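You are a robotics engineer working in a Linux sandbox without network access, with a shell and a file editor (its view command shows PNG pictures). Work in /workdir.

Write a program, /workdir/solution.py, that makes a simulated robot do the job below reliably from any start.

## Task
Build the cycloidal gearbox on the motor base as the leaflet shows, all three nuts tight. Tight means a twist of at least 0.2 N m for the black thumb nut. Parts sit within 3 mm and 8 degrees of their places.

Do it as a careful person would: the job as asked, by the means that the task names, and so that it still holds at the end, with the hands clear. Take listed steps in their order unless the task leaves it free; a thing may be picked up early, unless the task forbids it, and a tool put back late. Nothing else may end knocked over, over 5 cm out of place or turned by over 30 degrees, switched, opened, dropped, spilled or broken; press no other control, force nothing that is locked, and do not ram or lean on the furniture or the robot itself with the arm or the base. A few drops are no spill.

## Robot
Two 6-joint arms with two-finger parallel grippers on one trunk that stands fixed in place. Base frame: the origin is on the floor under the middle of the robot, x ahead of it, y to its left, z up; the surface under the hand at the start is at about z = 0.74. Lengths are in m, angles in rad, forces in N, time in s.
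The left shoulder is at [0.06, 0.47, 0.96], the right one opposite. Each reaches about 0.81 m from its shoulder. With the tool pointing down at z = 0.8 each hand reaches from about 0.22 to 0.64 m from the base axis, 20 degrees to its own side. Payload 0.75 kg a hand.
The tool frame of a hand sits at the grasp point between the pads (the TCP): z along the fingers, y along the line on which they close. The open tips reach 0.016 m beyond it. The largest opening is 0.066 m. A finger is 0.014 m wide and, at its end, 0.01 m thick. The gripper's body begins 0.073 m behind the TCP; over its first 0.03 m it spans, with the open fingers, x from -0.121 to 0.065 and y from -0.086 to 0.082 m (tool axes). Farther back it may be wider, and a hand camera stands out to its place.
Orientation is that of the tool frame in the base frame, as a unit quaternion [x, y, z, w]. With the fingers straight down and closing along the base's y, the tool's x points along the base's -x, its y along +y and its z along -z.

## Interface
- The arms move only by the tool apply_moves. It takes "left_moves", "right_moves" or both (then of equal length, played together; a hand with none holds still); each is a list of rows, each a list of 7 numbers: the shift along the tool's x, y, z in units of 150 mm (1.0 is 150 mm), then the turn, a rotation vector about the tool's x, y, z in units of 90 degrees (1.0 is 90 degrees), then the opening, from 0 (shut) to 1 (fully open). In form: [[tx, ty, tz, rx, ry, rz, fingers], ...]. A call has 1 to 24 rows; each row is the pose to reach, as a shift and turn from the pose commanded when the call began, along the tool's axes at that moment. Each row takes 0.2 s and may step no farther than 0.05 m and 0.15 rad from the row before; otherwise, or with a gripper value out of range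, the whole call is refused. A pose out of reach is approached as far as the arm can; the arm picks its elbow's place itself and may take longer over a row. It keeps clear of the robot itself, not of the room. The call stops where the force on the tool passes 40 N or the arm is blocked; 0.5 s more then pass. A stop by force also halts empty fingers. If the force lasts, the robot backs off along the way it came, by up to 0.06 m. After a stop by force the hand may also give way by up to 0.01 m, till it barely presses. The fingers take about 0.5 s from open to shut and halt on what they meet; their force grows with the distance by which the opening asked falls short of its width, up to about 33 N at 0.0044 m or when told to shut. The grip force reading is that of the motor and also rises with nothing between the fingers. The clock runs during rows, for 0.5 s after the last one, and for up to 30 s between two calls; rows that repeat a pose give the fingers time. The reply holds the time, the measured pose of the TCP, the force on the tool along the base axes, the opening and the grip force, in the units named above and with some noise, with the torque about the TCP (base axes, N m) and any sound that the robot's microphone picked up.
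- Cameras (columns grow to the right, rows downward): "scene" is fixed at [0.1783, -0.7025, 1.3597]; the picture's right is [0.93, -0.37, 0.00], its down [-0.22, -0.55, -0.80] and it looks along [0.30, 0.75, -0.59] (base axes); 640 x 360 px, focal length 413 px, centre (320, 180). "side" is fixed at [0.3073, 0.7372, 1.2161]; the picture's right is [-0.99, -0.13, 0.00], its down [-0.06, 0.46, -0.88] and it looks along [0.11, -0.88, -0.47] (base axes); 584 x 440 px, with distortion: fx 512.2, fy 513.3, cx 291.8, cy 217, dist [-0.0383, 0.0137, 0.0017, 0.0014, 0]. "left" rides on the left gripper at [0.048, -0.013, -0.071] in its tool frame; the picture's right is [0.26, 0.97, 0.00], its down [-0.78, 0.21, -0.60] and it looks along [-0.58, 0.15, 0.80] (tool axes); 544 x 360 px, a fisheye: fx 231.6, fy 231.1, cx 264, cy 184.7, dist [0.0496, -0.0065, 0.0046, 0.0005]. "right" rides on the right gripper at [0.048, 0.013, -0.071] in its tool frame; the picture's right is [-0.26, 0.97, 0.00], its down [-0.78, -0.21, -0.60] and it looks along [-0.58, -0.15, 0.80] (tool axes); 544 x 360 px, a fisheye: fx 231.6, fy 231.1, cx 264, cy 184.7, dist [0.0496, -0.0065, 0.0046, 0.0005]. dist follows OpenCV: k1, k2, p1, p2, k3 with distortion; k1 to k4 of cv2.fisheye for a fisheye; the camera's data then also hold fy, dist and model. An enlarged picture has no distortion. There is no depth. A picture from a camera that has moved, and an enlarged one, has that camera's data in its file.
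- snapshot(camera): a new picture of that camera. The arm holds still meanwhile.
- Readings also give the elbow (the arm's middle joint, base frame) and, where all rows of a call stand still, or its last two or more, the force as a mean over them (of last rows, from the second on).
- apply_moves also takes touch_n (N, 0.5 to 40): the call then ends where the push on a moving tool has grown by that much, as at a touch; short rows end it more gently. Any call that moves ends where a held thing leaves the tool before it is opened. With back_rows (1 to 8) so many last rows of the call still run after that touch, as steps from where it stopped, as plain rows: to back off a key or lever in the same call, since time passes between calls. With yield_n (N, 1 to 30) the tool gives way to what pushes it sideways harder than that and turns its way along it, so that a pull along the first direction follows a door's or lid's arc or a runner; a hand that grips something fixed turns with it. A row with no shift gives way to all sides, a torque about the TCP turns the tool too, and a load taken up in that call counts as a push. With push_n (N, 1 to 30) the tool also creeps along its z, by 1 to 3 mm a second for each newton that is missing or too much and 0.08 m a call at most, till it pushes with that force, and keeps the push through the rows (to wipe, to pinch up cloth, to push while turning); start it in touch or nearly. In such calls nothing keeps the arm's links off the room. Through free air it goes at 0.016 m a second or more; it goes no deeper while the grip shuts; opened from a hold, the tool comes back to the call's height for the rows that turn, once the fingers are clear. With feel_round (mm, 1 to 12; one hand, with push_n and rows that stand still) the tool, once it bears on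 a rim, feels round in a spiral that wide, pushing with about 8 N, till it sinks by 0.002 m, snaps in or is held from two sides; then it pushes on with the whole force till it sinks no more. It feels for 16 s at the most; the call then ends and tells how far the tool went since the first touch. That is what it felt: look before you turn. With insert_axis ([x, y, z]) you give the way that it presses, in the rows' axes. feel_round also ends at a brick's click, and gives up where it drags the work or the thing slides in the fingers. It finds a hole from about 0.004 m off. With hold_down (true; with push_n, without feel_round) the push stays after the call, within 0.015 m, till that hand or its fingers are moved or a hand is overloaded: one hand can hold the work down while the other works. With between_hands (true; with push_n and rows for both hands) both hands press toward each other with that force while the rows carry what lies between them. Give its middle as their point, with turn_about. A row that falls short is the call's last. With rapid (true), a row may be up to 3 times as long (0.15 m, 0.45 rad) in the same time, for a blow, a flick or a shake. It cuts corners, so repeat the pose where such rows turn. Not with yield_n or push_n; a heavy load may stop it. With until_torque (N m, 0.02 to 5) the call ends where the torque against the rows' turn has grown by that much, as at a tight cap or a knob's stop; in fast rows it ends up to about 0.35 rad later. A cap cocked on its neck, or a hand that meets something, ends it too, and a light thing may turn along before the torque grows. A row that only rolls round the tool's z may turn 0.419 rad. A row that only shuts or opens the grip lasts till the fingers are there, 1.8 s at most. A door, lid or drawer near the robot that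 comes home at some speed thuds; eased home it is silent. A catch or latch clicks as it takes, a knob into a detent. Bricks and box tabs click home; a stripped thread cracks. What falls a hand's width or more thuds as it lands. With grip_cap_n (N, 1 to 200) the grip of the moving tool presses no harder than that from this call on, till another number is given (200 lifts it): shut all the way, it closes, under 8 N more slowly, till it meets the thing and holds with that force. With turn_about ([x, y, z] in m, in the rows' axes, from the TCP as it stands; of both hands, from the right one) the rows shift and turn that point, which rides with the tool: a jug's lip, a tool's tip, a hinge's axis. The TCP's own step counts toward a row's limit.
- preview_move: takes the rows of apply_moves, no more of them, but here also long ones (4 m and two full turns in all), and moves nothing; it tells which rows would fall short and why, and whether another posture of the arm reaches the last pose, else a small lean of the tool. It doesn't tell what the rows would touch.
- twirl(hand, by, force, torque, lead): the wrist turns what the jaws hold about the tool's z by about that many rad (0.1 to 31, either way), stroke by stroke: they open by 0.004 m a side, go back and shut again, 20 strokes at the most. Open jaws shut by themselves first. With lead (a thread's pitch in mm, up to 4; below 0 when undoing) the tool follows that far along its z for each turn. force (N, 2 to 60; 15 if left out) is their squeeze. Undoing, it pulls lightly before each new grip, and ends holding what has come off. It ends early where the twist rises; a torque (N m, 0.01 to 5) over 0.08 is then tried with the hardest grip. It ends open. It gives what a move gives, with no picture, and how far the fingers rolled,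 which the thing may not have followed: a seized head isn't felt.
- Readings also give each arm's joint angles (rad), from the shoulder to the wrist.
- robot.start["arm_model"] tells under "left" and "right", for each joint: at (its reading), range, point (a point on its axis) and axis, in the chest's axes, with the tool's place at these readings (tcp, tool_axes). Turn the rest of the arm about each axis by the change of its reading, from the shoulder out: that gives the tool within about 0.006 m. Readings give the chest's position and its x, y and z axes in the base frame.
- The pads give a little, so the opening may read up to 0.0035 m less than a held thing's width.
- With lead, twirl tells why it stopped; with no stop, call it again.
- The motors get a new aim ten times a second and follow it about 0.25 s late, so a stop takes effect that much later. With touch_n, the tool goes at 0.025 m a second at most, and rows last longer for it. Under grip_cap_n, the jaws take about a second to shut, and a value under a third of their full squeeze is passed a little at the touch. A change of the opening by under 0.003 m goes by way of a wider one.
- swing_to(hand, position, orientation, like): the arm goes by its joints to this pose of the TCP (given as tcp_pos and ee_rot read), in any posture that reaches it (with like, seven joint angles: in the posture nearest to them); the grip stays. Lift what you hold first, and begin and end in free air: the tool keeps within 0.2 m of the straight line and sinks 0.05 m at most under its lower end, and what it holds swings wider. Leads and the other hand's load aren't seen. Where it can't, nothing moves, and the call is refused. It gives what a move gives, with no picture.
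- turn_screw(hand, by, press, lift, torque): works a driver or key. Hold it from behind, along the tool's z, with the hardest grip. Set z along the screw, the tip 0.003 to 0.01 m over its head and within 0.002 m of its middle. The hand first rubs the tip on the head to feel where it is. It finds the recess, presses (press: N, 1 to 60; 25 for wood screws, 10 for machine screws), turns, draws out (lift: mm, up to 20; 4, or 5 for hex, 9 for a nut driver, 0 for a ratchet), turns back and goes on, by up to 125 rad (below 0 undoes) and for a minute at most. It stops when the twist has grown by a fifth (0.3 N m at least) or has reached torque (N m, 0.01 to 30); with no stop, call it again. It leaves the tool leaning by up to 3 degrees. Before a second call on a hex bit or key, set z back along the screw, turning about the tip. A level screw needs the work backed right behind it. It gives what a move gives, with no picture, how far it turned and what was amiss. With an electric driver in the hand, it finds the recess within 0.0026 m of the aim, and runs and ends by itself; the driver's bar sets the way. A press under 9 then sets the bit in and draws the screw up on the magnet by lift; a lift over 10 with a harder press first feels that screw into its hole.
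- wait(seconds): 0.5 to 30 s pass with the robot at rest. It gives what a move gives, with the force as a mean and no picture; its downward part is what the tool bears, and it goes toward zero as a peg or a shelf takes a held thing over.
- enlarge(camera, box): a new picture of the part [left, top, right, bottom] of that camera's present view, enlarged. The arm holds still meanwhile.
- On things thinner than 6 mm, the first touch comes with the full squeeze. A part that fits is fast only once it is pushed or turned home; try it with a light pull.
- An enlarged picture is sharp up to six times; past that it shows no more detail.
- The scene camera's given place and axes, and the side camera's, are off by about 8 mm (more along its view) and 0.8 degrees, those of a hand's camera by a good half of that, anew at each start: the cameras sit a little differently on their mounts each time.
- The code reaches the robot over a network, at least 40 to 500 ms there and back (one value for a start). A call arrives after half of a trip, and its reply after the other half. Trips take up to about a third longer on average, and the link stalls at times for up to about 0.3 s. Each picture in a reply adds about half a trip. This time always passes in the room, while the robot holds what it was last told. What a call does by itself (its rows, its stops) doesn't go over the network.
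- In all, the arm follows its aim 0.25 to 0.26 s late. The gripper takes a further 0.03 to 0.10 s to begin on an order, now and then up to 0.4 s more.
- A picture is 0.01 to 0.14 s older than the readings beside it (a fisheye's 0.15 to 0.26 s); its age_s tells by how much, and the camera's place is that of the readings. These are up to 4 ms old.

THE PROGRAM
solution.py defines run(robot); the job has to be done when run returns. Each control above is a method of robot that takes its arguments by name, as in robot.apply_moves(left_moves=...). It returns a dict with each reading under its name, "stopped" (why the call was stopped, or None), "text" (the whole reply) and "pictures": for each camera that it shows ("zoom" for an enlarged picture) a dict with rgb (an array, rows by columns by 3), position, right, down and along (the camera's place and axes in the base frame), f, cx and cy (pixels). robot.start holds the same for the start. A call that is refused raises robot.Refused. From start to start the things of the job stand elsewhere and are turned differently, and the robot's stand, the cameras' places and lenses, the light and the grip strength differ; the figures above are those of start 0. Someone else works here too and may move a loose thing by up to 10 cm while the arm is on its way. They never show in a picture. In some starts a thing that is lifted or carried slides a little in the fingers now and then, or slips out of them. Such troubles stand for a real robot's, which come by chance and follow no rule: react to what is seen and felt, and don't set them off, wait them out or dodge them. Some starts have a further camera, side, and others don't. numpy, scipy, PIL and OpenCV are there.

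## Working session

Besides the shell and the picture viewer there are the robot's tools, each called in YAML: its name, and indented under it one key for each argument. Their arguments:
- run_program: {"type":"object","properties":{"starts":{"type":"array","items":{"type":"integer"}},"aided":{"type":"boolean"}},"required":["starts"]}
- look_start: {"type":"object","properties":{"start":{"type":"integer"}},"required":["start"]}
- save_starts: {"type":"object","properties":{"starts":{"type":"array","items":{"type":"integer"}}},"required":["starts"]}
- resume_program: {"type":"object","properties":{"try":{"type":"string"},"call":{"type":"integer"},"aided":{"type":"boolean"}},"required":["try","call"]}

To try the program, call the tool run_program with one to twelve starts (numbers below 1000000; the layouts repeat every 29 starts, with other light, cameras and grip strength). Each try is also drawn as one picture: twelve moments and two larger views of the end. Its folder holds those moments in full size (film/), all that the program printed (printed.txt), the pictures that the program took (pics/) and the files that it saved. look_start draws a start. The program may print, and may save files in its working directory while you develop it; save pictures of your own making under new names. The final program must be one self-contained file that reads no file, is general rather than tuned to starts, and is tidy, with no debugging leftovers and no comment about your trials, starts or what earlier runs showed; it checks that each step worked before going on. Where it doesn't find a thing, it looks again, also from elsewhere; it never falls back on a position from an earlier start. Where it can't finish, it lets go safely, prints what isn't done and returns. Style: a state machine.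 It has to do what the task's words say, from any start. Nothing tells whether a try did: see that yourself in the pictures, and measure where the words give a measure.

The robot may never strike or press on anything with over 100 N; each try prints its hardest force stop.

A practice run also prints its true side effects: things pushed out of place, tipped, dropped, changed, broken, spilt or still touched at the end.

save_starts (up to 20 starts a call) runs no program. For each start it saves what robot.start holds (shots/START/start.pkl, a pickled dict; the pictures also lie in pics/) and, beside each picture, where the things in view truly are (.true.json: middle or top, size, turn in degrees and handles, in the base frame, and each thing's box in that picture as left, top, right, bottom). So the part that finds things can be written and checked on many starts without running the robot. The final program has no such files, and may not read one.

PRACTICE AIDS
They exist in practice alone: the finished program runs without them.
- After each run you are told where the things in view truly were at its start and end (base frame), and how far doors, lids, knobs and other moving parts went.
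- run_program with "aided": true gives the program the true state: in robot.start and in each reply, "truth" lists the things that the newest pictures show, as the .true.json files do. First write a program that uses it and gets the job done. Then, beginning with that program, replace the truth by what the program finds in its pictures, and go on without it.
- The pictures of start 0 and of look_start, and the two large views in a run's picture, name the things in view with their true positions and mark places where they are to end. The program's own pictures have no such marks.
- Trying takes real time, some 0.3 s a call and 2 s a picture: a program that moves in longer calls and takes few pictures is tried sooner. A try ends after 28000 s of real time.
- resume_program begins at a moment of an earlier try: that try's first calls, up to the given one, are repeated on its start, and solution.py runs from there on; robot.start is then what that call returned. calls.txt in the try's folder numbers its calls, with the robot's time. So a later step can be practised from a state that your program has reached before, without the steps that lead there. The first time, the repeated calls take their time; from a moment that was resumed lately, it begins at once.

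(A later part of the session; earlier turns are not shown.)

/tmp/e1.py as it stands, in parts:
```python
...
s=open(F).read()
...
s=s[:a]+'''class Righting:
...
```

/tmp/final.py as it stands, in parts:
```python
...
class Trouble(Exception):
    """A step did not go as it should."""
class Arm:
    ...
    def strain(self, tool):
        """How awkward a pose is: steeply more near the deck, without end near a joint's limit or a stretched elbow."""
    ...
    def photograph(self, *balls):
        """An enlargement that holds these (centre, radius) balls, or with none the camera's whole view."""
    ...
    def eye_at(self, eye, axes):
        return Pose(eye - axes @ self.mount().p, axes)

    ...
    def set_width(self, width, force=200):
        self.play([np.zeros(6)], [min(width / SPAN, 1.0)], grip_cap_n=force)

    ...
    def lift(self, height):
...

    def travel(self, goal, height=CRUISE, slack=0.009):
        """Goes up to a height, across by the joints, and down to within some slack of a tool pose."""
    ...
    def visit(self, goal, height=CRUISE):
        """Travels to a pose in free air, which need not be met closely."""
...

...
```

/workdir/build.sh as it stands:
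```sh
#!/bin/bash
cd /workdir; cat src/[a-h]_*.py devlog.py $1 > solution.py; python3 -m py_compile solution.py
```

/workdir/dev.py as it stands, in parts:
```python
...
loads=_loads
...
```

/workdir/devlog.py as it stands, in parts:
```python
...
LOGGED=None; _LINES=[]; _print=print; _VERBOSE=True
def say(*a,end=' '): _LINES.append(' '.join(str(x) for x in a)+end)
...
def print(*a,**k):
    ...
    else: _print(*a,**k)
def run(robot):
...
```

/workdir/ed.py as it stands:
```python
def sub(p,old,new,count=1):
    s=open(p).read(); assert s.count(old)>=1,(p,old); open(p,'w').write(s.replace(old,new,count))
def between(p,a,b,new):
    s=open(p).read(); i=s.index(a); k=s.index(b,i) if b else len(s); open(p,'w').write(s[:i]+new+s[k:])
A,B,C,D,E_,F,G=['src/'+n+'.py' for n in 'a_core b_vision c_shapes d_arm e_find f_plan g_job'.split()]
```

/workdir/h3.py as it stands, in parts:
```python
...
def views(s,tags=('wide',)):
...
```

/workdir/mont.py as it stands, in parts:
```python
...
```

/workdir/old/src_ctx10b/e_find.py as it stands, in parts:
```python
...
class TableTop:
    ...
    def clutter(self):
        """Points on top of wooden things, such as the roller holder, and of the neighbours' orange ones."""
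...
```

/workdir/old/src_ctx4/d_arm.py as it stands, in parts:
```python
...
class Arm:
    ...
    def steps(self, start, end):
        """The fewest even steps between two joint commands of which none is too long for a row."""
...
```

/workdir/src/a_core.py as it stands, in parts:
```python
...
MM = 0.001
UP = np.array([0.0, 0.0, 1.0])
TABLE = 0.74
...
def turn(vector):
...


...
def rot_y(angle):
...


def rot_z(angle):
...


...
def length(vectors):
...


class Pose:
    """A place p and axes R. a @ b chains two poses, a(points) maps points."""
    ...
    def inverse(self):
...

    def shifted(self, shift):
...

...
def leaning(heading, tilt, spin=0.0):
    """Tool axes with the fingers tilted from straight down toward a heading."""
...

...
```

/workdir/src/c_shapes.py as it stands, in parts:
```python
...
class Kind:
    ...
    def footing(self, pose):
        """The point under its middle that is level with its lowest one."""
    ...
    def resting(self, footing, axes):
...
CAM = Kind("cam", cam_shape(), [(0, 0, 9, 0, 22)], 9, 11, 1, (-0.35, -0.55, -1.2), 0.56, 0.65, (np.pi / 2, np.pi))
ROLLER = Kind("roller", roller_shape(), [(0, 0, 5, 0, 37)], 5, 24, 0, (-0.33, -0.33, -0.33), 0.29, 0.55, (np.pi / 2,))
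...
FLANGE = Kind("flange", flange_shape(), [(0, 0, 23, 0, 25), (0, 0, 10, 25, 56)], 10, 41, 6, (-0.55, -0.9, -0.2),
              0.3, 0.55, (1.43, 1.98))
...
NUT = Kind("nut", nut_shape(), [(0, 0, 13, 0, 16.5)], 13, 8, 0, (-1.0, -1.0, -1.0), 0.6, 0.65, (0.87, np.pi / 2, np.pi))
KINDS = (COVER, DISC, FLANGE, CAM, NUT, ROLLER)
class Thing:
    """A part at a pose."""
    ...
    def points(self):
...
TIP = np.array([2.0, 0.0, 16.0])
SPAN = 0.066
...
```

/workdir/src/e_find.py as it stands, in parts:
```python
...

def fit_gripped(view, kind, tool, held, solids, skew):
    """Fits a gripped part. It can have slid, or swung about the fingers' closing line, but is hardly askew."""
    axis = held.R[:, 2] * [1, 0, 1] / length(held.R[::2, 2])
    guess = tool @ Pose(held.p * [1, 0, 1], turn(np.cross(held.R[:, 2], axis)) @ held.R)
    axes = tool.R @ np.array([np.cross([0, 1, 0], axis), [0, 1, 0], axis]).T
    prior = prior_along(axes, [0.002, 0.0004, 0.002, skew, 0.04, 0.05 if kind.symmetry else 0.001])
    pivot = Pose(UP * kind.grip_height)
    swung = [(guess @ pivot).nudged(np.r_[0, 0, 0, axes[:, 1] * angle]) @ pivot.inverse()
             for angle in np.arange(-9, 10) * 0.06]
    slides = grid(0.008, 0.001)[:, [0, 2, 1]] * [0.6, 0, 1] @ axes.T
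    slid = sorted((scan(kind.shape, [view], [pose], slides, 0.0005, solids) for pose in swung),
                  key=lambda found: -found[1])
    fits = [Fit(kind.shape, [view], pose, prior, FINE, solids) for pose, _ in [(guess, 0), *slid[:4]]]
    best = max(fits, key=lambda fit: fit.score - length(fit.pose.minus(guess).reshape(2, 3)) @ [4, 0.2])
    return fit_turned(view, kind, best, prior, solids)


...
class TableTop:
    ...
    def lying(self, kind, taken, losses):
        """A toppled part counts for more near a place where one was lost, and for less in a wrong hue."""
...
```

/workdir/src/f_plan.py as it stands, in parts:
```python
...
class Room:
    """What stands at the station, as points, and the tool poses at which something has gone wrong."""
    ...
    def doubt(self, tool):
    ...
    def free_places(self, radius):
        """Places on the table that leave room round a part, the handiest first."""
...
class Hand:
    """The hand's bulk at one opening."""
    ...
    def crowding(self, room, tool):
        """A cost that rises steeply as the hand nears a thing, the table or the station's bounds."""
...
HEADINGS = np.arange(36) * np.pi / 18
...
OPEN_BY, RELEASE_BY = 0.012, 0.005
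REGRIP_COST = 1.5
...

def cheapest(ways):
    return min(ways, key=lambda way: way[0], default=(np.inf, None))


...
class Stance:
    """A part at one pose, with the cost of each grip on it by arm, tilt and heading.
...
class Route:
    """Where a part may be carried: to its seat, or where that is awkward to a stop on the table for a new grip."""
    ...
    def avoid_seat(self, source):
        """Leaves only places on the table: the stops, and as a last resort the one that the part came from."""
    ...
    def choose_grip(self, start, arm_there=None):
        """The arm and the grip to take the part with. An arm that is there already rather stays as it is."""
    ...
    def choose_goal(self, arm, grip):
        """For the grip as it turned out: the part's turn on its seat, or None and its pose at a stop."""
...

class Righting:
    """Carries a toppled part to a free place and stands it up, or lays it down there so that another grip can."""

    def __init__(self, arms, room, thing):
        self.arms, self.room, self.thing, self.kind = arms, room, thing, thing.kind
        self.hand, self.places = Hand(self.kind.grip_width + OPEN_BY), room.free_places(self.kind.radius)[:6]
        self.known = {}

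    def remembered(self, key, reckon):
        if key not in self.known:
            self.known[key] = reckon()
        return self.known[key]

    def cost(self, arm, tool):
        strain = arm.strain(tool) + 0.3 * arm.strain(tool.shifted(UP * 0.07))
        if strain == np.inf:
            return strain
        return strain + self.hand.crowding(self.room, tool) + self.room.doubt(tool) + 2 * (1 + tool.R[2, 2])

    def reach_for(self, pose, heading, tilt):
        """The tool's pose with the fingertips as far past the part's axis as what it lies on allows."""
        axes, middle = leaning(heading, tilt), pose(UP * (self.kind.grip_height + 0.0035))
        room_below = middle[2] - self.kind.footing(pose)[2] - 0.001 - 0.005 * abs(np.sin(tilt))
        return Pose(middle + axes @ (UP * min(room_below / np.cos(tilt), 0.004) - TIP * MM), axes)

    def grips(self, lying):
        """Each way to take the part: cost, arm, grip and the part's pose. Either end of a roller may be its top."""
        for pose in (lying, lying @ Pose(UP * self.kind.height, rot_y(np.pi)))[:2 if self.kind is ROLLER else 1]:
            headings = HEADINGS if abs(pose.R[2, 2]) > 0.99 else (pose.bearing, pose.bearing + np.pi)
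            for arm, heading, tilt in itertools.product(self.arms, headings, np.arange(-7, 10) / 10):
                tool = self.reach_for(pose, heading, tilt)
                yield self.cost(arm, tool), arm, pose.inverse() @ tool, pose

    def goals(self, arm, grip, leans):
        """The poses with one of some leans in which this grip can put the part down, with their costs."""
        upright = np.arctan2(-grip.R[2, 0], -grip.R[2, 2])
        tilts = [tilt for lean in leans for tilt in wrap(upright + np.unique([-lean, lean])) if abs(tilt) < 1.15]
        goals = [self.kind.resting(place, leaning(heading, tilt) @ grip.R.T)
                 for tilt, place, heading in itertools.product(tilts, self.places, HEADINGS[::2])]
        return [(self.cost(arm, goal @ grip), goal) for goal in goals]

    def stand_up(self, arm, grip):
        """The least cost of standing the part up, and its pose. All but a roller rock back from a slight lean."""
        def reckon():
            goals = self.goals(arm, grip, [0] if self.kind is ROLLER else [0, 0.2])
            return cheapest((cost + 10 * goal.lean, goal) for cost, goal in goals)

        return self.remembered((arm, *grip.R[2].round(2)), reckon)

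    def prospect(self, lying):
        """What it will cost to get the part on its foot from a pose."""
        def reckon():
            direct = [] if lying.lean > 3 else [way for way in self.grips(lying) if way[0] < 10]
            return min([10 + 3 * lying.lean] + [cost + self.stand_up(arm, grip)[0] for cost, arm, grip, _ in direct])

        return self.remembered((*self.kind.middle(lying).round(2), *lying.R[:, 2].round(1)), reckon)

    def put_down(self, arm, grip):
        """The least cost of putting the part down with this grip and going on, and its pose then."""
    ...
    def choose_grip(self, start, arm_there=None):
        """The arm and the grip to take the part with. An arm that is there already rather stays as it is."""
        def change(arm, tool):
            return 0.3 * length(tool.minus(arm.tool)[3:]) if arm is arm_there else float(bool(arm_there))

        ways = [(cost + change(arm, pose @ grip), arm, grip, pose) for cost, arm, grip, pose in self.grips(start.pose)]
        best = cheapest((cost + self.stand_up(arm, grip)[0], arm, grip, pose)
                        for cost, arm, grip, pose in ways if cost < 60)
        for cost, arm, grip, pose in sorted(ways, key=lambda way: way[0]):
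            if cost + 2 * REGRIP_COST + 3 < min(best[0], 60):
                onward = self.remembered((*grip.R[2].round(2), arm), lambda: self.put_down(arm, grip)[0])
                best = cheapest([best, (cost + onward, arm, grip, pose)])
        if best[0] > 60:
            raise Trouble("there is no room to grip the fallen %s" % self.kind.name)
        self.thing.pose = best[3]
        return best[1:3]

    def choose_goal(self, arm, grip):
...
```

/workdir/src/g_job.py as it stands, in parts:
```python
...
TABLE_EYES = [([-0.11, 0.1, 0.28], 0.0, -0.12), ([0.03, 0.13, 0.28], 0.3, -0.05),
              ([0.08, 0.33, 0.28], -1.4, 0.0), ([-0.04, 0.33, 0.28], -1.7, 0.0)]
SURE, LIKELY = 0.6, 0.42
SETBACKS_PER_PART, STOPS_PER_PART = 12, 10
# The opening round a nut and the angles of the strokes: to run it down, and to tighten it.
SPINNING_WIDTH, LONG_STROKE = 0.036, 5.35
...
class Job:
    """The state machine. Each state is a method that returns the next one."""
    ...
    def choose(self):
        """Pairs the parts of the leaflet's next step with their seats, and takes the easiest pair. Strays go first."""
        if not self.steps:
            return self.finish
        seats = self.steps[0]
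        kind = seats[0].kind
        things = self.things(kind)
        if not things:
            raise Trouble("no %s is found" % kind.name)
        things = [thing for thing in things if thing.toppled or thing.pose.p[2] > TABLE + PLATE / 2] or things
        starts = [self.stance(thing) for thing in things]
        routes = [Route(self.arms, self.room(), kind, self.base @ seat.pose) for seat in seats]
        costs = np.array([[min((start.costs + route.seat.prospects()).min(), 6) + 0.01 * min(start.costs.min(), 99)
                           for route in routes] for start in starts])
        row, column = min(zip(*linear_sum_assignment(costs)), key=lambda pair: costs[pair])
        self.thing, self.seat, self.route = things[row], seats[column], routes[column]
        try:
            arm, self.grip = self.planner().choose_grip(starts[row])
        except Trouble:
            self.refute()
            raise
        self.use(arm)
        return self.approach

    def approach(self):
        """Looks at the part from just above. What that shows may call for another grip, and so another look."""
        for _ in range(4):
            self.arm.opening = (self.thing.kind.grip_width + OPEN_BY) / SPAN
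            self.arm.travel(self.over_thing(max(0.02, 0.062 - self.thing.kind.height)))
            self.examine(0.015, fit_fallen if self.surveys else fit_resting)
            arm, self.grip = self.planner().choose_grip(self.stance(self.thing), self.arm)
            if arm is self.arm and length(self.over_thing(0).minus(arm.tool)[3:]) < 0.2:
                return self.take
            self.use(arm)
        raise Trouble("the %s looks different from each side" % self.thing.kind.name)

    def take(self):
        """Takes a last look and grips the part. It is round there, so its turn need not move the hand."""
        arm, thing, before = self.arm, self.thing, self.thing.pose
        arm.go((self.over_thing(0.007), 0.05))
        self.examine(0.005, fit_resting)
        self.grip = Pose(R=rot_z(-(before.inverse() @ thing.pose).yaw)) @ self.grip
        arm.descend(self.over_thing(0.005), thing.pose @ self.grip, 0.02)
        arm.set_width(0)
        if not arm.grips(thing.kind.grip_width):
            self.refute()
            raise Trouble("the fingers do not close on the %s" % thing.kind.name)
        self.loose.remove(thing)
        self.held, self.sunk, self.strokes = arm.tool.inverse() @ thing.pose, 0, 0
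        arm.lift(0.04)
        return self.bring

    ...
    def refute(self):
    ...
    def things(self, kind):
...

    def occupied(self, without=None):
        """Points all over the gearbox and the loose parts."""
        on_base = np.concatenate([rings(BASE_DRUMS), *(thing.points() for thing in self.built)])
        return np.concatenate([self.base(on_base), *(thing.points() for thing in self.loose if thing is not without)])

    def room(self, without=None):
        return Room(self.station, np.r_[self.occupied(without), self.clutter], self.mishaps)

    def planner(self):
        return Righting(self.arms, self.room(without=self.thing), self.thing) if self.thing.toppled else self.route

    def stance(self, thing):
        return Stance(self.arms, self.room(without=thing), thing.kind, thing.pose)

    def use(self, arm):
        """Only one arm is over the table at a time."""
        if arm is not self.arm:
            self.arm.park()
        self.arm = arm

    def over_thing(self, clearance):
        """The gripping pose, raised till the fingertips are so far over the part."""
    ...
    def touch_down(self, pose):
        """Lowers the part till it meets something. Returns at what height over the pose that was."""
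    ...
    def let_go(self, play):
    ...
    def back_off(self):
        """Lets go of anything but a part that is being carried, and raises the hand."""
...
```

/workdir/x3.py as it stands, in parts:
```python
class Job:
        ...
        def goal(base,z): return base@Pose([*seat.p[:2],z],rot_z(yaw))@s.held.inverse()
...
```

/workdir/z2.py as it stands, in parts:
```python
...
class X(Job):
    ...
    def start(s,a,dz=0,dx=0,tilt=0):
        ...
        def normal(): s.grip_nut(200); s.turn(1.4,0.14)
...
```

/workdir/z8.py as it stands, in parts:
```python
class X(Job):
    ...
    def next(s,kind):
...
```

```bash
cd /workdir && python3 - <<'E'
from ed import *
between(F,'    def reach_for(self, pose, heading, tilt):','    def goals(self, arm, grip, leans):','''    def reach_for(self, pose, heading, tilt, bank):
        """The tool's pose, banked about the part's axis, with the fingertips as far past that as the ground allows."""
        axes = turn(pose.R[:, 2] * bank) @ leaning(heading, tilt)
        middle = pose(UP * (self.kind.grip_height + (0.007 if self.kind is FLANGE else 0.0035)))
        tips = abs(axes[2, :2]) @ [0.005, (self.kind.grip_width + OPEN_BY) / 2]
        room_below = middle[2] - self.kind.footing(pose)[2] - 0.001 - tips
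        return Pose(middle + axes @ (UP * min(room_below / -axes[2, 2], 0.004) - TIP * MM), axes)

    def grips(self, lying):
        """Each way to take the part: cost, arm, grip and the part's pose. Either end of a roller may be its top."""
        brim = self.kind.points[length(self.kind.points[:, :2]) > self.kind.grip_width / 2 + MM]
        for pose in (lying, lying @ Pose(UP * self.kind.height, rot_y(np.pi)))[:2 if self.kind is ROLLER else 1]:
            on_end, own = abs(pose.R[2, 2]) > 0.99, Room(self.room.origin, pose(brim), [])
            headings = HEADINGS if on_end else (pose.bearing, pose.bearing + np.pi)
            banks = (0,) if on_end or self.kind is ROLLER else (0, -0.3, 0.3)
            for arm, heading, tilt, bank in itertools.product(self.arms, headings, np.arange(-7, 10) / 10, banks):
                tool = self.reach_for(pose, heading, tilt, bank)
                cost = self.cost(arm, tool) + 8 * abs(bank)
                if len(brim) and cost < np.inf:
                    cost += self.hand.crowding(own, tool)
                yield cost, arm, pose.inverse() @ tool, pose

''')
E
cat > ac1.py <<'E'
from dev import *
j=loads('runs/047_start30/ck_380.pkl'); j.mishaps=[]
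t=j.thing; print(t.pose.p,t.pose.lean,t.pose.bearing,j.base.p)
for rem in (0,1):
    if rem: j.loose=[x for x in j.loose if x is t or x.kind is not NUT]
    R=Righting(j.arms,j.room(without=t),t)
    for c,arm,grip,pose in sorted(R.grips(t.pose),key=lambda w:w[0])[:5]:
        tool=pose@grip
        print(rem,arm.name,'head %.2f tilt %.2f bank %.2f'%(np.arctan2(-tool.R[1,0],-tool.R[0,0]),np.arcsin(-tool.R[2,0]),tool.R[2,1]),'cost %.1f strain %.1f crowd %.1f'%(c,arm.strain(tool),R.hand.crowding(R.room,tool)),'stand %.1f put %.1f'%(R.stand_up(arm,grip)[0],R.put_down(arm,grip)[0]))
E
timeout 300 python3 ac1.py
cat > ac2.py <<'E'
from dev import *
# how often has a fallen part no room?
rng=np.random.default_rng(int(sys.argv[1])); T=time.time(); out={}
cks=[f for r in glob.glob('runs/04[67]_*') for f in glob.glob(r+'/ck_*.pkl')]; rng.shuffle(cks)
for f in cks:
    if time.time()-T>100: break
    j=loads(f)
    if not j.steps or not j.things(j.steps[0][0].kind): continue
    kind=j.steps[0][0].kind
    if kind is ROLLER and rng.random()<0.7: continue
    j.mishaps=[]; src=j.things(kind)[0]; j.loose.remove(src); occ=j.occupied()
    for k in range(8):
        place=src.pose.p+(j.base.p-src.pose.p)*rng.random()*0.7; place=np.r_[place[:2]+rng.normal(size=2)*0.045,TABLE]
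        lean=rng.choice(kind.rests) if kind.rests else 0
        t=Thing(kind,kind.resting(place,rot_z(rng.random()*7)@rot_y(lean)))
        if length(occ[:,None,:2]-t.points()[::3,:2]).min()<0.003 or length(j.clutter[:,:2]-place[:2]).min()<0.015: continue
        def cramp(room,nobank=False):
            if not t.toppled: return Stance(j.arms,room,kind,t.pose).costs.min()
            return min(w[0] for w in Righting(j.arms,room,t).grips(t.pose) if not nobank or abs((w[3]@w[2]).R[2,1])<.05)
        a=cramp(j.room(),True); b=cramp(j.room()) if a>12 else a
        c=min([b]+[cramp(j.room(without=o)) for o in j.loose if length(o.pose.p-t.pose.p)<0.12]) if b>12 else b
        out.setdefault(kind.name,[]).append((a,b,c))
        if c>20: print(kind.name,'lean %.2f'%lean,(place-j.base.p)[:2].round(3),'r %.3f'%length((place-j.base.p)[:2]),place[:2].round(2),'%.0f %.0f %.0f'%(a,b,c))
for k,v in out.items(): print(k,len(v),'>20:',(np.array(v)>20).mean(0).round(2),'>50:',(np.array(v)>50).mean(0).round(2))
E
(timeout 200 python3 ac2.py 1 > /tmp/1.txt 2>&1 & timeout 200 python3 ac2.py 2 > /tmp/2.txt 2>&1; wait; cat /tmp/1.txt /tmp/2.txt)
```

```text
[ 0.5321 -0.2434  0.7718] 1.98 1.0628812207606158 [ 0.4526 -0.1692  0.804 ]
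0 right head 0.95 tilt -0.02 bank 0.27 cost 28.5 strain 1.3 crowd 23.2 stand inf put 5.5
0 right head 0.92 tilt 0.08 bank 0.27 cost 29.5 strain 0.1 crowd 23.5 stand inf put 5.5
0 right head -2.20 tilt 0.02 bank -0.27 cost 29.9 strain 0.9 crowd 23.2 stand inf put 5.3
0 right head -2.22 tilt -0.08 bank -0.27 cost 33.2 strain 0.2 crowd 23.5 stand inf put 5.4
0 right head 0.89 tilt 0.18 bank 0.27 cost 33.5 strain 0.1 crowd 23.2 stand inf put 5.7
1 right head 0.95 tilt -0.02 bank 0.27 cost 6.4 strain 1.3 crowd 1.1 stand inf put 5.5
1 right head 0.92 tilt 0.08 bank 0.27 cost 6.8 strain 0.1 crowd 0.8 stand inf put 5.5
1 right head -2.20 tilt 0.02 bank -0.27 cost 7.8 strain 0.9 crowd 1.1 stand inf put 5.3
1 right head -2.22 tilt -0.08 bank -0.27 cost 10.5 strain 0.2 crowd 0.8 stand inf put 5.4
1 right head 0.89 tilt 0.18 bank 0.27 cost 10.6 strain 0.1 crowd 0.4 stand inf put 5.7
nut lean 0.87 [0.222 0.11 ] r 0.248 [0.68 0.09] inf inf inf
roller lean 1.57 [0.133 0.113] r 0.175 [0.59 0.14] inf inf inf
roller lean 1.57 [0.091 0.065] r 0.112 [0.55 0.09] 72 72 62
roller lean 1.57 [0.168 0.086] r 0.188 [0.63 0.11] inf inf inf
roller lean 1.57 [0.153 0.128] r 0.199 [0.61 0.15] inf inf inf
roller lean 1.57 [0.157 0.07 ] r 0.172 [0.62 0.09] inf inf inf
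roller lean 1.57 [0.145 0.062] r 0.158 [0.61 0.09] inf inf inf
roller lean 1.57 [0.191 0.092] r 0.212 [0.65 0.12] inf inf inf
roller lean 1.57 [0.118 0.053] r 0.129 [0.58 0.08] inf inf inf
roller lean 1.57 [0.219 0.134] r 0.257 [0.68 0.16] inf inf inf
roller lean 1.57 [0.164 0.061] r 0.175 [0.62 0.09] inf inf inf
roller lean 1.57 [0.186 0.064] r 0.197 [0.65 0.09] inf inf inf
roller lean 1.57 [ 0.122 -0.001] r 0.122 [0.58 0.03] 2470 2470 2470
nut lean 1.57 [0.16  0.067] r 0.173 [0.61 0.05] inf inf inf
nut lean 1.57 [0.141 0.071] r 0.158 [0.59 0.05] inf inf inf
roller lean 1.57 [ 0.087 -0.013] r 0.088 [ 0.54 -0.03] 2629 2629 2629
roller lean 1.57 [0.121 0.019] r 0.122 [ 0.57 -0.  ] 4947 4947 4947
roller lean 1.57 [0.052 0.049] r 0.071 [0.51 0.03] 4569 4569 4569
roller lean 1.57 [0.082 0.026] r 0.086 [0.54 0.01] 81 81 81
roller lean 1.57 [ 0.129 -0.018] r 0.130 [ 0.58 -0.04] inf inf inf
roller lean 1.57 [0.199 0.137] r 0.242 [0.66 0.16] inf inf inf
roller lean 1.57 [0.092 0.023] r 0.095 [0.55 0.05] 592 592 592
roller lean 1.57 [ 0.091 -0.007] r 0.092 [0.54 0.02] 4892 4892 4892
roller lean 1.57 [0.107 0.027] r 0.110 [0.56 0.06] 4054 4054 4054
roller lean 1.57 [0.112 0.043] r 0.120 [0.57 0.07] 1597 1597 1597
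roller lean 1.57 [0.079 0.03 ] r 0.085 [0.53 0.06] 28 28 28
roller lean 1.57 [0.156 0.042] r 0.162 [0.61 0.07] 2281 2281 2281
roller lean 1.57 [0.09  0.011] r 0.090 [0.54 0.04] 1795 1795 1795
roller lean 1.57 [0.105 0.071] r 0.127 [0.56 0.1 ] 75 75 75
roller lean 1.57 [ 0.137 -0.001] r 0.137 [0.59 0.03] 3701 3701 3701
roller lean 1.57 [0.108 0.059] r 0.123 [0.56 0.09] inf inf inf
roller lean 1.57 [0.103 0.019] r 0.104 [0.56 0.05] 8105 8105 8105
roller lean 1.57 [0.101 0.042] r 0.109 [0.55 0.07] 3996 3996 3996
flange 7 >20: [0.29 0.   0.  ] >50: [0.14 0.   0.  ]
nut 54 >20: [0.15 0.06 0.06] >50: [0.15 0.06 0.06]
disc 16 >20: [0. 0. 0.] >50: [0. 0. 0.]
roller 57 >20: [0.56 0.56 0.53] >50: [0.53 0.53 0.51]
cam 17 >20: [0.06 0.   0.  ] >50: [0.06 0.   0.  ]
cover 9 >20: [0. 0. 0.] >50: [0. 0. 0.]
flange lean 1.98 [0.073 0.061] r 0.095 [0.53 0.09] 79 48 48
nut lean 0.87 [ 0.128 -0.119] r 0.175 [ 0.58 -0.09] inf inf inf
flange lean 1.43 [0.242 0.079] r 0.255 [ 0.69 -0.09] inf inf inf
flange lean 1.98 [0.143 0.032] r 0.146 [ 0.59 -0.14] 653 91 91
flange lean 1.43 [ 0.114 -0.005] r 0.114 [0.57 0.03] 3847 3051 3051
flange lean 1.98 [ 0.194 -0.046] r 0.199 [ 0.65 -0.02] inf inf inf
nut lean 0.87 [0.125 0.057] r 0.138 [0.58 0.04] inf inf inf
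nut lean 1.57 [0.197 0.104] r 0.223 [0.65 0.08] inf inf inf
flange lean 1.98 [ 0.123 -0.02 ] r 0.125 [ 0.58 -0.04] 2472 607 607
nut lean 1.57 [0.095 0.013] r 0.096 [ 0.55 -0.01] 1346 64 64
nut lean 0.87 [0.019 0.082] r 0.084 [0.47 0.06] 385 98 98
nut lean 1.57 [ 0.13  -0.082] r 0.153 [ 0.59 -0.06] inf inf inf
nut lean 3.14 [ 0.205 -0.061] r 0.214 [ 0.67 -0.04] inf inf inf
nut lean 1.57 [ 0.114 -0.004] r 0.114 [0.58 0.02] 4804 471 471
nut lean 1.57 [ 0.092 -0.024] r 0.095 [0.55 0.  ] 4040 413 413
roller lean 1.57 [ 0.083 -0.047] r 0.095 [ 0.54 -0.02] 1967 1967 1967
roller lean 1.57 [ 0.088 -0.   ] r 0.088 [0.54 0.03] 892 892 892
roller lean 1.57 [ 0.1   -0.017] r 0.102 [0.56 0.01] 2340 2340 2340
roller lean 1.57 [ 0.122 -0.003] r 0.122 [0.58 0.03] 8105 8105 8105
nut lean 3.14 [ 0.207 -0.013] r 0.208 [0.66 0.02] inf inf inf
nut lean 1.57 [ 0.206 -0.084] r 0.223 [ 0.66 -0.05] inf inf inf
nut lean 1.57 [ 0.112 -0.001] r 0.112 [0.57 0.03] 7544 2801 2801
nut lean 0.87 [ 0.119 -0.036] r 0.124 [ 0.57 -0.01] 3787 3787 3787
roller lean 1.57 [0.117 0.052] r 0.127 [0.57 0.08] inf inf inf
roller lean 1.57 [0.098 0.058] r 0.114 [0.55 0.09] 1933 1933 1933
flange 24 >20: [0.46 0.25 0.25] >50: [0.42 0.21 0.21]
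cover 18 >20: [0. 0. 0.] >50: [0. 0. 0.]
nut 67 >20: [0.3  0.19 0.19] >50: [0.3  0.19 0.19]
cam 20 >20: [0.05 0.05 0.  ] >50: [0. 0. 0.]
roller 11 >20: [0.55 0.55 0.55] >50: [0.55 0.55 0.55]
disc 8 >20: [0. 0. 0.] >50: [0. 0. 0.]
```

```bash
cd /workdir && grep -ohE " plan [a-z]+ tilt [0-9.]+ cost [0-9.]+" runs/04[267]_*/trace.txt | awk '{print $6}' | sort -n | tail -8 | tr '\n' ' '; python3 - <<'E'
from ed import *
between(F,'class Righting:','    def goals(self, arm, grip, leans):','''class Righting:
    """Carries a toppled part to a free place and stands it up, or lays it down there so that another grip can."""

    # Where the hand has no room in line with the part, it can come askew to a roller or banked about another part.
    IN_LINE = [(0, 0)]
    ASKEW = IN_LINE + [(angle, 0) for angle in (-0.4, 0.4, -0.8, 0.8)]
    BANKED = IN_LINE + [(0, angle) for angle in (-0.3, 0.3, -0.55, 0.55)]

    def __init__(self, arms, room, thing):
        self.arms, self.room, self.thing, self.kind = arms, room, thing, thing.kind
        self.places, self.known = room.free_places(self.kind.radius)[:6], {}

    def remembered(self, key, reckon):
        if key not in self.known:
            self.known[key] = reckon()
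        return self.known[key]

    def hand(self, skew):
        return self.remembered(abs(skew), lambda: Hand(open_width(self.kind, np.sin(skew))))

    def cost(self, arm, tool, skew=0):
        strain = arm.strain(tool) + 0.3 * arm.strain(tool.shifted(UP * 0.07))
        if strain == np.inf:
            return strain
        return strain + self.hand(skew).crowding(self.room, tool) + self.room.doubt(tool) + 2 * (1 + tool.R[2, 2])

    def reach_for(self, pose, axes, skew):
        """The tool's pose with the fingertips as far past the part's axis as what it lies on allows, and how far."""
        middle = pose(UP * (self.kind.grip_height + (0.007 if self.kind is FLANGE else 0.0035) - 0.009 * abs(skew)))
        tips = abs(axes[2, :2]) @ [0.005, open_width(self.kind, 0) / 2]
        depth = min((middle[2] - self.kind.footing(pose)[2] - 0.001 - tips) / -axes[2, 2], 0.004)
        return Pose(middle + axes @ (UP * depth - TIP * MM), axes), depth

    def grips(self, lying, slants=None):
        """Each way to take the part: cost, arm, grip and the part's pose. Either end of a roller may be its top."""
        brim = self.kind.points[length(self.kind.points[:, :2]) > self.kind.grip_width / 2 + MM]
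        on_end = abs(lying.R[2, 2]) > 0.99
        slants = slants or (self.IN_LINE if on_end else self.ASKEW if self.kind is ROLLER else self.BANKED)
        for pose in (lying, lying @ Pose(UP * self.kind.height, rot_y(np.pi)))[:2 if self.kind is ROLLER else 1]:
            headings = HEADINGS if on_end else (pose.bearing, pose.bearing + np.pi)
            own_bulk = Room(self.room.origin, pose(brim), [])
            for arm, heading, tilt, (skew, bank) in itertools.product(self.arms, headings, np.arange(-7, 10) / 10, slants):
                tool, depth = self.reach_for(pose, turn(pose.R[:, 2] * bank) @ leaning(heading + skew, tilt), skew)
                cost = self.cost(arm, tool, skew) + 8 * abs(skew + bank) + 8 * abs(bank) * max(0, 3 - depth / MM)
                if len(brim) and cost < np.inf:
                    cost += self.hand(0).crowding(own_bulk, tool)
                yield cost, arm, pose.inverse() @ tool, pose

''')
sub(F,"way for way in self.grips(lying) if way[0] < 10]","way for way in self.grips(lying, self.IN_LINE) if way[0] < 10]")
between(F,"        ways = [(cost + change(arm, pose @ grip)","        if best[0] > 60:",'''        ways = [(cost + change(arm, pose @ grip), arm, squared(grip.inverse()).inverse(), grip, pose)
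                for cost, arm, grip, pose in self.grips(start.pose) if cost < 60]
        best = cheapest((cost + self.stand_up(arm, shut)[0], arm, grip, pose) for cost, arm, shut, grip, pose in ways)
        for cost, arm, shut, grip, pose in sorted(ways, key=lambda way: way[0]):
            if cost + 2 * REGRIP_COST + 3 < min(best[0], 60):
                onward = self.remembered((*shut.R[2].round(2), arm), lambda: self.put_down(arm, shut)[0])
                best = cheapest([best, (cost + onward, arm, grip, pose)])
''')
sub(F,'def cheapest(ways):','''def open_width(kind, skew):
    """How wide the fingers open to get round a part that lies askew to them by this sine."""
    return kind.grip_width + OPEN_BY + 0.025 * abs(skew)


def cheapest(ways):''')
sub(E_,'''def fit_gripped(view, kind, tool, held, solids, skew):''','''def squared(held):
    """A part's pose in the tool's axes once the fingers have shut on it and turned it square to themselves."""
    axis = held.R[:, 2] * [1, 0, 1] / length(held.R[::2, 2])
    height = (TIP * MM - held.p) @ held.R[:, 2]
    axes = turn(np.cross(axis, [0, -1, 0]) * np.arcsin(-held.R[1, 2])) @ held.R
    return Pose(held(UP * height) * [1, 0, 1] - axis * height, axes)


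def fit_gripped(view, kind, tool, held, solids, skew):''')
sub(E_,'''    axis = held.R[:, 2] * [1, 0, 1] / length(held.R[::2, 2])
    guess = tool @ Pose(held.p * [1, 0, 1], turn(np.cross(held.R[:, 2], axis)) @ held.R)
    axes = tool.R @ np.array([np.cross([0, 1, 0], axis), [0, 1, 0], axis]).T
''','''    guess = tool @ squared(held)
    axes = np.array([np.cross(tool.R[:, 1], guess.R[:, 2]), tool.R[:, 1], guess.R[:, 2]]).T
''')
sub(G,"self.arm.opening = (self.thing.kind.grip_width + OPEN_BY) / SPAN\n            self.arm.travel(self.over_thing(max","self.arm.opening = open_width(self.thing.kind, self.grip.R[2, 1]) / SPAN\n            self.arm.travel(self.over_thing(max")
sub(G,"self.held, self.sunk, self.strokes = arm.tool.inverse() @ thing.pose, 0, 0","self.held, self.sunk, self.strokes = squared(arm.tool.inverse() @ thing.pose), 0, 0")
between(G,"        try:\n            arm, self.grip = self.planner().choose_grip(starts[row])","    def approach(self):",'''        try:
            arm, self.grip = self.planner().choose_grip(self.clear_the_way(starts[row]))
        except Trouble:
            self.refute()
            raise
        self.use(arm)
        return self.approach

''')
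sub(G,'''    def occupied(self, without=None):''','''    def occupied(self, *without):''')
sub(G,"if thing is not without)])","if thing not in without)])")
sub(G,'''    def room(self, without=None):
        return Room(self.station, np.r_[self.occupied(without), self.clutter], self.mishaps)''','''    def room(self, *without):
        return Room(self.station, np.r_[self.occupied(*without), self.clutter], self.mishaps)''')
sub(G,"self.room(without=self.thing)","self.room(self.thing)")
sub(G,"self.room(without=thing)","self.room(thing)")
sub(G,'''    def use(self, arm):''','''    def cramp(self, thing, *without):
        """The cost of the easiest grip on a part, were some others not there."""
        room = self.room(thing, *without)
        if thing.toppled:
            return min(way[0] for way in Righting(self.arms, room, thing).grips(thing.pose))
        return Stance(self.arms, room, thing.kind, thing.pose).costs.min()

    def clear_the_way(self, stance):
        """Where a loose neighbour hems the chosen part in, that one is moved first. Returns the stance to start from."""
        thing = self.thing
        cramp = self.cramp(thing) if thing.toppled else stance.costs.min()
        near = [other for other in self.loose if other is not thing and length(other.pose.p - thing.pose.p) < 0.12]
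        cost, other = cheapest((self.cramp(thing, other) + self.cramp(other), other) for other in near if cramp > CRAMPED)
        if cost > min(cramp - 5, 40):
            return stance
        seat = next(seat for step in self.steps for seat in step if seat.kind is other.kind)
        self.thing, self.route = other, Route(self.arms, self.room(), other.kind, self.base @ seat.pose)
        stance = self.stance(other)
        self.route.avoid_seat(stance)
        return stance

    def use(self, arm):''')
sub(G,"SURE, LIKELY = 0.6, 0.42\n","SURE, LIKELY = 0.6, 0.42\nCRAMPED = 15\n")
E
cat > ac3.py <<'E'
from dev import *
for k in range(3):
    h=Pose(np.random.randn(3)*.01,turn(np.random.randn(3))); s=squared(h); print(s.R[:,2],h.R[:,2]*[1,0,1]/length(h.R[::2,2]),s.p[1])
j=loads('runs/047_start30/ck_363.pkl'); j.use=lambda a:setattr(j,'arm',a)
T=time.time(); j.choose(); print(j.thing.kind.name,j.arm.name,(j.thing.pose@j.grip).R[2],time.time()-T,_LINES)
if j.thing.kind is NUT:
    print(j.route.choose_goal(j.arm,j.grip)[1].p); j.loose.remove(j.thing)
    T=time.time(); j.choose(); print(j.thing.kind.name,j.arm.name,(j.thing.pose@j.grip).R[2],time.time()-T)
E
timeout 250 python3 ac3.py
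sed -i 's/room(without=o)/room(o)/; s/ if not nobank or abs((w\[3\]@w\[2\]).R\[2,1\])<.05)/)/; s/Righting(j.arms,room,t).grips(t.pose)/Righting(j.arms,room,t).grips(t.pose,[(0,0)] if nobank else None)/; s/rng.random()<0.7/rng.random()<0.4/; s/range(8)/range(3)/' ac2.py
(timeout 200 python3 ac2.py 1 > /tmp/1.txt 2>&1 & timeout 200 python3 ac2.py 2 > /tmp/2.txt 2>&1; wait; cat /tmp/1.txt /tmp/2.txt)
```

```text
2.7 2.8 2.8 2.8 2.9 3.0 4.3 4.3 [-0.7226  0.6215  0.3025] [-0.9224  0.      0.3861] 0.0
[0.2959 0.9107 0.2884] [0.7161 0.     0.698 ] -0.0
[ 0.0148 -0.7028 -0.7112] [ 0.0209 -0.     -0.9998] 0.0
roller lean 1.57 [ 0.082 -0.004] r 0.082 [0.54 0.02] 200 200 200
roller lean 1.57 [0.081 0.081] r 0.115 [0.54 0.06] 1350 32 32
roller lean 1.57 [0.097 0.007] r 0.097 [0.55 0.04] 842 31 31
roller lean 1.57 [0.124 0.021] r 0.126 [0.58 0.05] 7128 3447 3447
nut lean 1.57 [ 0.142 -0.017] r 0.143 [0.6  0.01] inf 199 199
roller lean 1.57 [0.154 0.001] r 0.154 [0.61 0.03] 1078 163 163
nut lean 1.57 [-0.255 -0.169] r 0.306 [ 0.15 -0.19] 9084 8335 8335
roller lean 1.57 [0.109 0.047] r 0.118 [0.57 0.07] 4375 1092 1092
roller lean 1.57 [0.122 0.009] r 0.123 [ 0.58 -0.01] 2102 146 146
flange lean 1.98 [ 0.076 -0.053] r 0.093 [ 0.53 -0.07] 289 31 31
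nut lean 3.14 [ 0.103 -0.016] r 0.104 [0.56 0.01] 815 815 815
nut lean 0.87 [ 0.091 -0.038] r 0.098 [ 0.55 -0.01] 8104 174 174
nut lean 1.57 [ 0.091 -0.022] r 0.094 [0.54 0.01] 4175 63 63
flange 15 >20: [0.47 0.07 0.07] >50: [0.4 0.  0. ]
nut 72 >20: [0.24 0.07 0.07] >50: [0.22 0.07 0.07]
roller 54 >20: [0.33 0.15 0.13] >50: [0.33 0.11 0.09]
disc 12 >20: [0. 0. 0.] >50: [0. 0. 0.]
cam 18 >20: [0.11 0.   0.  ] >50: [0.11 0.   0.  ]
cover 12 >20: [0. 0. 0.] >50: [0. 0. 0.]
nut lean 1.57 [0.137 0.005] r 0.137 [ 0.59 -0.02] inf 42 42
nut lean 1.57 [ 0.162 -0.022] r 0.163 [0.62 0.  ] inf 8132 8132
nut lean 1.57 [ 0.081 -0.031] r 0.087 [ 0.54 -0.  ] 2896 39 39
nut lean 0.87 [ 0.207 -0.03 ] r 0.209 [ 0.66 -0.  ] inf inf inf
roller lean 1.57 [0.148 0.014] r 0.149 [0.6  0.04] 7581 49 49
nut lean 3.14 [ 0.22  -0.063] r 0.229 [ 0.68 -0.04] inf inf inf
roller lean 1.57 [0.089 0.032] r 0.094 [0.54 0.06] 746 26 26
flange lean 1.98 [0.303 0.053] r 0.308 [0.76 0.08] inf inf inf
flange lean 1.98 [0.1   0.014] r 0.101 [0.55 0.04] 2927 70 70
nut lean 0.87 [ 0.094 -0.018] r 0.095 [0.56 0.01] 657 657 657
roller lean 1.57 [ 0.035 -0.077] r 0.085 [ 0.49 -0.05] 1129 364 364
nut lean 1.57 [ 0.188 -0.079] r 0.204 [ 0.64 -0.05] inf inf inf
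roller lean 1.57 [-0.06   0.384] r 0.389 [0.39 0.21] 152 33 28
roller lean 1.57 [ 0.146 -0.019] r 0.147 [0.61 0.01] 1270 1126 1126
flange 17 >20: [0.35 0.12 0.12] >50: [0.35 0.12 0.12]
cover 12 >20: [0. 0. 0.] >50: [0. 0. 0.]
nut 61 >20: [0.26 0.11 0.11] >50: [0.26 0.08 0.08]
roller 60 >20: [0.2  0.08 0.08] >50: [0.2  0.03 0.03]
cam 17 >20: [0.06 0.   0.  ] >50: [0.06 0.   0.  ]
disc 15 >20: [0. 0. 0.] >50: [0. 0. 0.]
Traceback (most recent call last):
  File "/workdir/ac3.py", line 5, in <module>
    T=time.time(); j.choose(); print(j.thing.kind.name,j.arm.name,(j.thing.pose@j.grip).R[2],time.time()-T,_LINES)
                                                                                                           ^^^^^^
NameError: name '_LINES' is not defined
```

```bash
cd /workdir && python3 - <<'E'
from ed import *
sub(E_,"turn(np.cross(axis, [0, -1, 0]) * np.arcsin(-held.R[1, 2]))","turn(np.cross([0, 1, 0], axis) * np.arcsin(held.R[1, 2]))")
E
sed -i 's/,_LINES//' ac3.py; timeout 250 python3 ac3.py; grep -n "_wrap(Righting" devlog.py; grep -n "toppled" src/g_job.py
```

```text
[-0.0741 -0.      0.9973] [-0.0741  0.      0.9973] -0.0
[-0.754   0.      0.6569] [-0.754  -0.      0.6569] -0.0
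[ 0.9931 -0.     -0.1176] [ 0.9931  0.     -0.1176] 0.0
nut right [-0.0998  0.     -0.995 ] 23.78818416595459
[ 0.3328 -0.1092  0.74  ]
flange right [-0.0356  0.     -0.9994] 2.33500075340271
74:_wrap(Righting,'choose_grip',lambda o,s,st,*a:say('rplan',o[0].name,'tilt %.2f cost %.1f'%(np.arcsin(-(s.thing.pose@o[1]).R[2,0]),s.cost(o[0],s.thing.pose@o[1]))))
75:_wrap(Righting,'choose_goal',lambda o,s,arm,g:say('rput lean %.2f'%o[1].lean,o[1].p.round(3),'tilt %.2f cost %.1f'%(np.arccos(-(o[1]@g).R[2,2])*np.sign(-(o[1]@g).R[2,0]),s.cost(arm,o[1]@g))))
97:        """Finds the parts that are still needed in the wide views. One that has caused a setback may have toppled."""
125:        things = [thing for thing in things if thing.toppled or thing.pose.p[2] > TABLE + PLATE / 2] or things
403:        skew = 0.05 if self.thing.toppled else 0.01
448:        return Righting(self.arms, self.room(self.thing), self.thing) if self.thing.toppled else self.route
456:        if thing.toppled:
463:        cramp = self.cramp(thing) if thing.toppled else stance.costs.min()
```

```bash
cd /workdir && python3 - <<'E'
from ed import *
sub('devlog.py',"'tilt %.2f cost %.1f'%(np.arcsin(-(s.thing.pose@o[1]).R[2,0]),s.cost(o[0],s.thing.pose@o[1]))","'tilt %.2f bank %.2f skew %.2f cost %.1f'%(np.arcsin(-(s.thing.pose@o[1]).R[2,0]),(s.thing.pose@o[1]).R[2,1],np.arcsin(o[1].R[2,1]),s.cost(o[0],s.thing.pose@o[1]))")
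E
cat > z9.py <<'E'
class X(Job):
    rng=None; armed=True
    def next(s):
        if _time.time()-LOGGED.t0>1450: return s.finish
        s.count+=1
        kind=ROLLER if (s.count+s.phase)%2 else s.others[(s.count+s.phase)//2%4]
        s.steps.sort(key=lambda st:st[0].kind is not kind); s.armed=True; s.setbacks=s.stops=0; s.mishaps=[]; s.losses={k:[] for k in KINDS}
        return s.choose
    def truth(s):
        T=s.robot.last_truth; T=T.get('things',[]) if isinstance(T,dict) else T
        return [(np.round(t['centre'],3).tolist(),t['tilt']) for t in T if s.thing.kind.name in t['name'] and 'holder' not in t['name'] and (t['tilt']>5 or s.thing.kind not in (ROLLER,NUT) or t['centre'][2]>.76)]
    def take_stock(s):
        out=Job.take_stock(s)
        if s.rng is None:
            s.rng=np.random.default_rng(int(abs(s.base.p[1]+s.base.p[0])*1e6)); s.count=0; s.phase=s.rng.integers(2)
            s.others=[[CAM,NUT,CAM,FLANGE][k] for k in s.rng.permutation(4)]
            return s.next()
        return out
    def overlook(s,arm,m):
        for eye, heading, tilt in TABLE_EYES:
            arm.visit(arm.eye_at(m + np.multiply(eye, [1, arm.side, 1]), leaning(heading * arm.side, tilt)))
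            s.views.append((arm, arm.photograph()))
            if s.thing and heading==0.3: say('TRUE',s.truth())
    def bring(s):
        if s.thing.toppled or s.thing.kind is not s.steps[0][0].kind: return Job.bring(s)
        a=s.arm; kind=s.thing.kind
        if not s.armed:
            print('RECOVERED',kind.name); s.held and s.put_down_here(); return s.next()
        room=s.room(); hand=Hand(kind.grip_width+0.02)
        for k in range(4000):
            place=np.array([s.rng.uniform(0.54,0.61)-k*3e-5,s.base.p[1]+s.rng.uniform(-.2,.2),TABLE+0.02])
            if length(room.points[:,:2]-place[:2]).min()<0.025: continue
            b=a.heading(place)+s.rng.choice([-1,1])*s.rng.uniform(0.8,2.2)
            pose=kind.resting(place,rot_z(b)@rot_y(1.05 if kind is not ROLLER else 0.8)@rot_z(s.rng.random()*7)); tool=pose@s.held.inverse()
            if a.strain(tool)+a.strain(tool.shifted(UP*0.1))+hand.crowding(room,tool)<8: break
        else: print('no drop pose'); s.put_down_here(); return s.next()
        a.travel(tool); s.armed=False
        a.set_width(a.width+0.02); a.set_width(0); print('DROP',kind.name,a.tool.p)
        raise Trouble('dropped')
    def put_down_here(s):
        s.touch_down(s.thing.pose); s.loose.append(Thing(s.thing.kind,s.thing.pose)); s.let_go(OPEN_BY)
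    def set_down(s):
        out=Job.set_down(s)
        if not s.armed and s.thing.toppled and s.goal.lean<0.3:
            s.arm.lift(0.03); s.arm.photograph(); print('STOOD',s.thing.kind.name,s.truth()); return s.next()
        return out
    def give_up(s):
        s.back_off(); print('SKIP',s.steps[0][0].kind.name)
        if s.held: return Job.give_up(s)
        if len(s.steps[0])>1: s.steps[0].pop()
        else: s.others=[k if k is not s.steps[0][0].kind else NUT for k in s.others]
        return s.next()
SETBACKS_PER_PART=3
def main(r):
    X(r).run()
E
./build.sh z9.py
```

```text
(no output)
```

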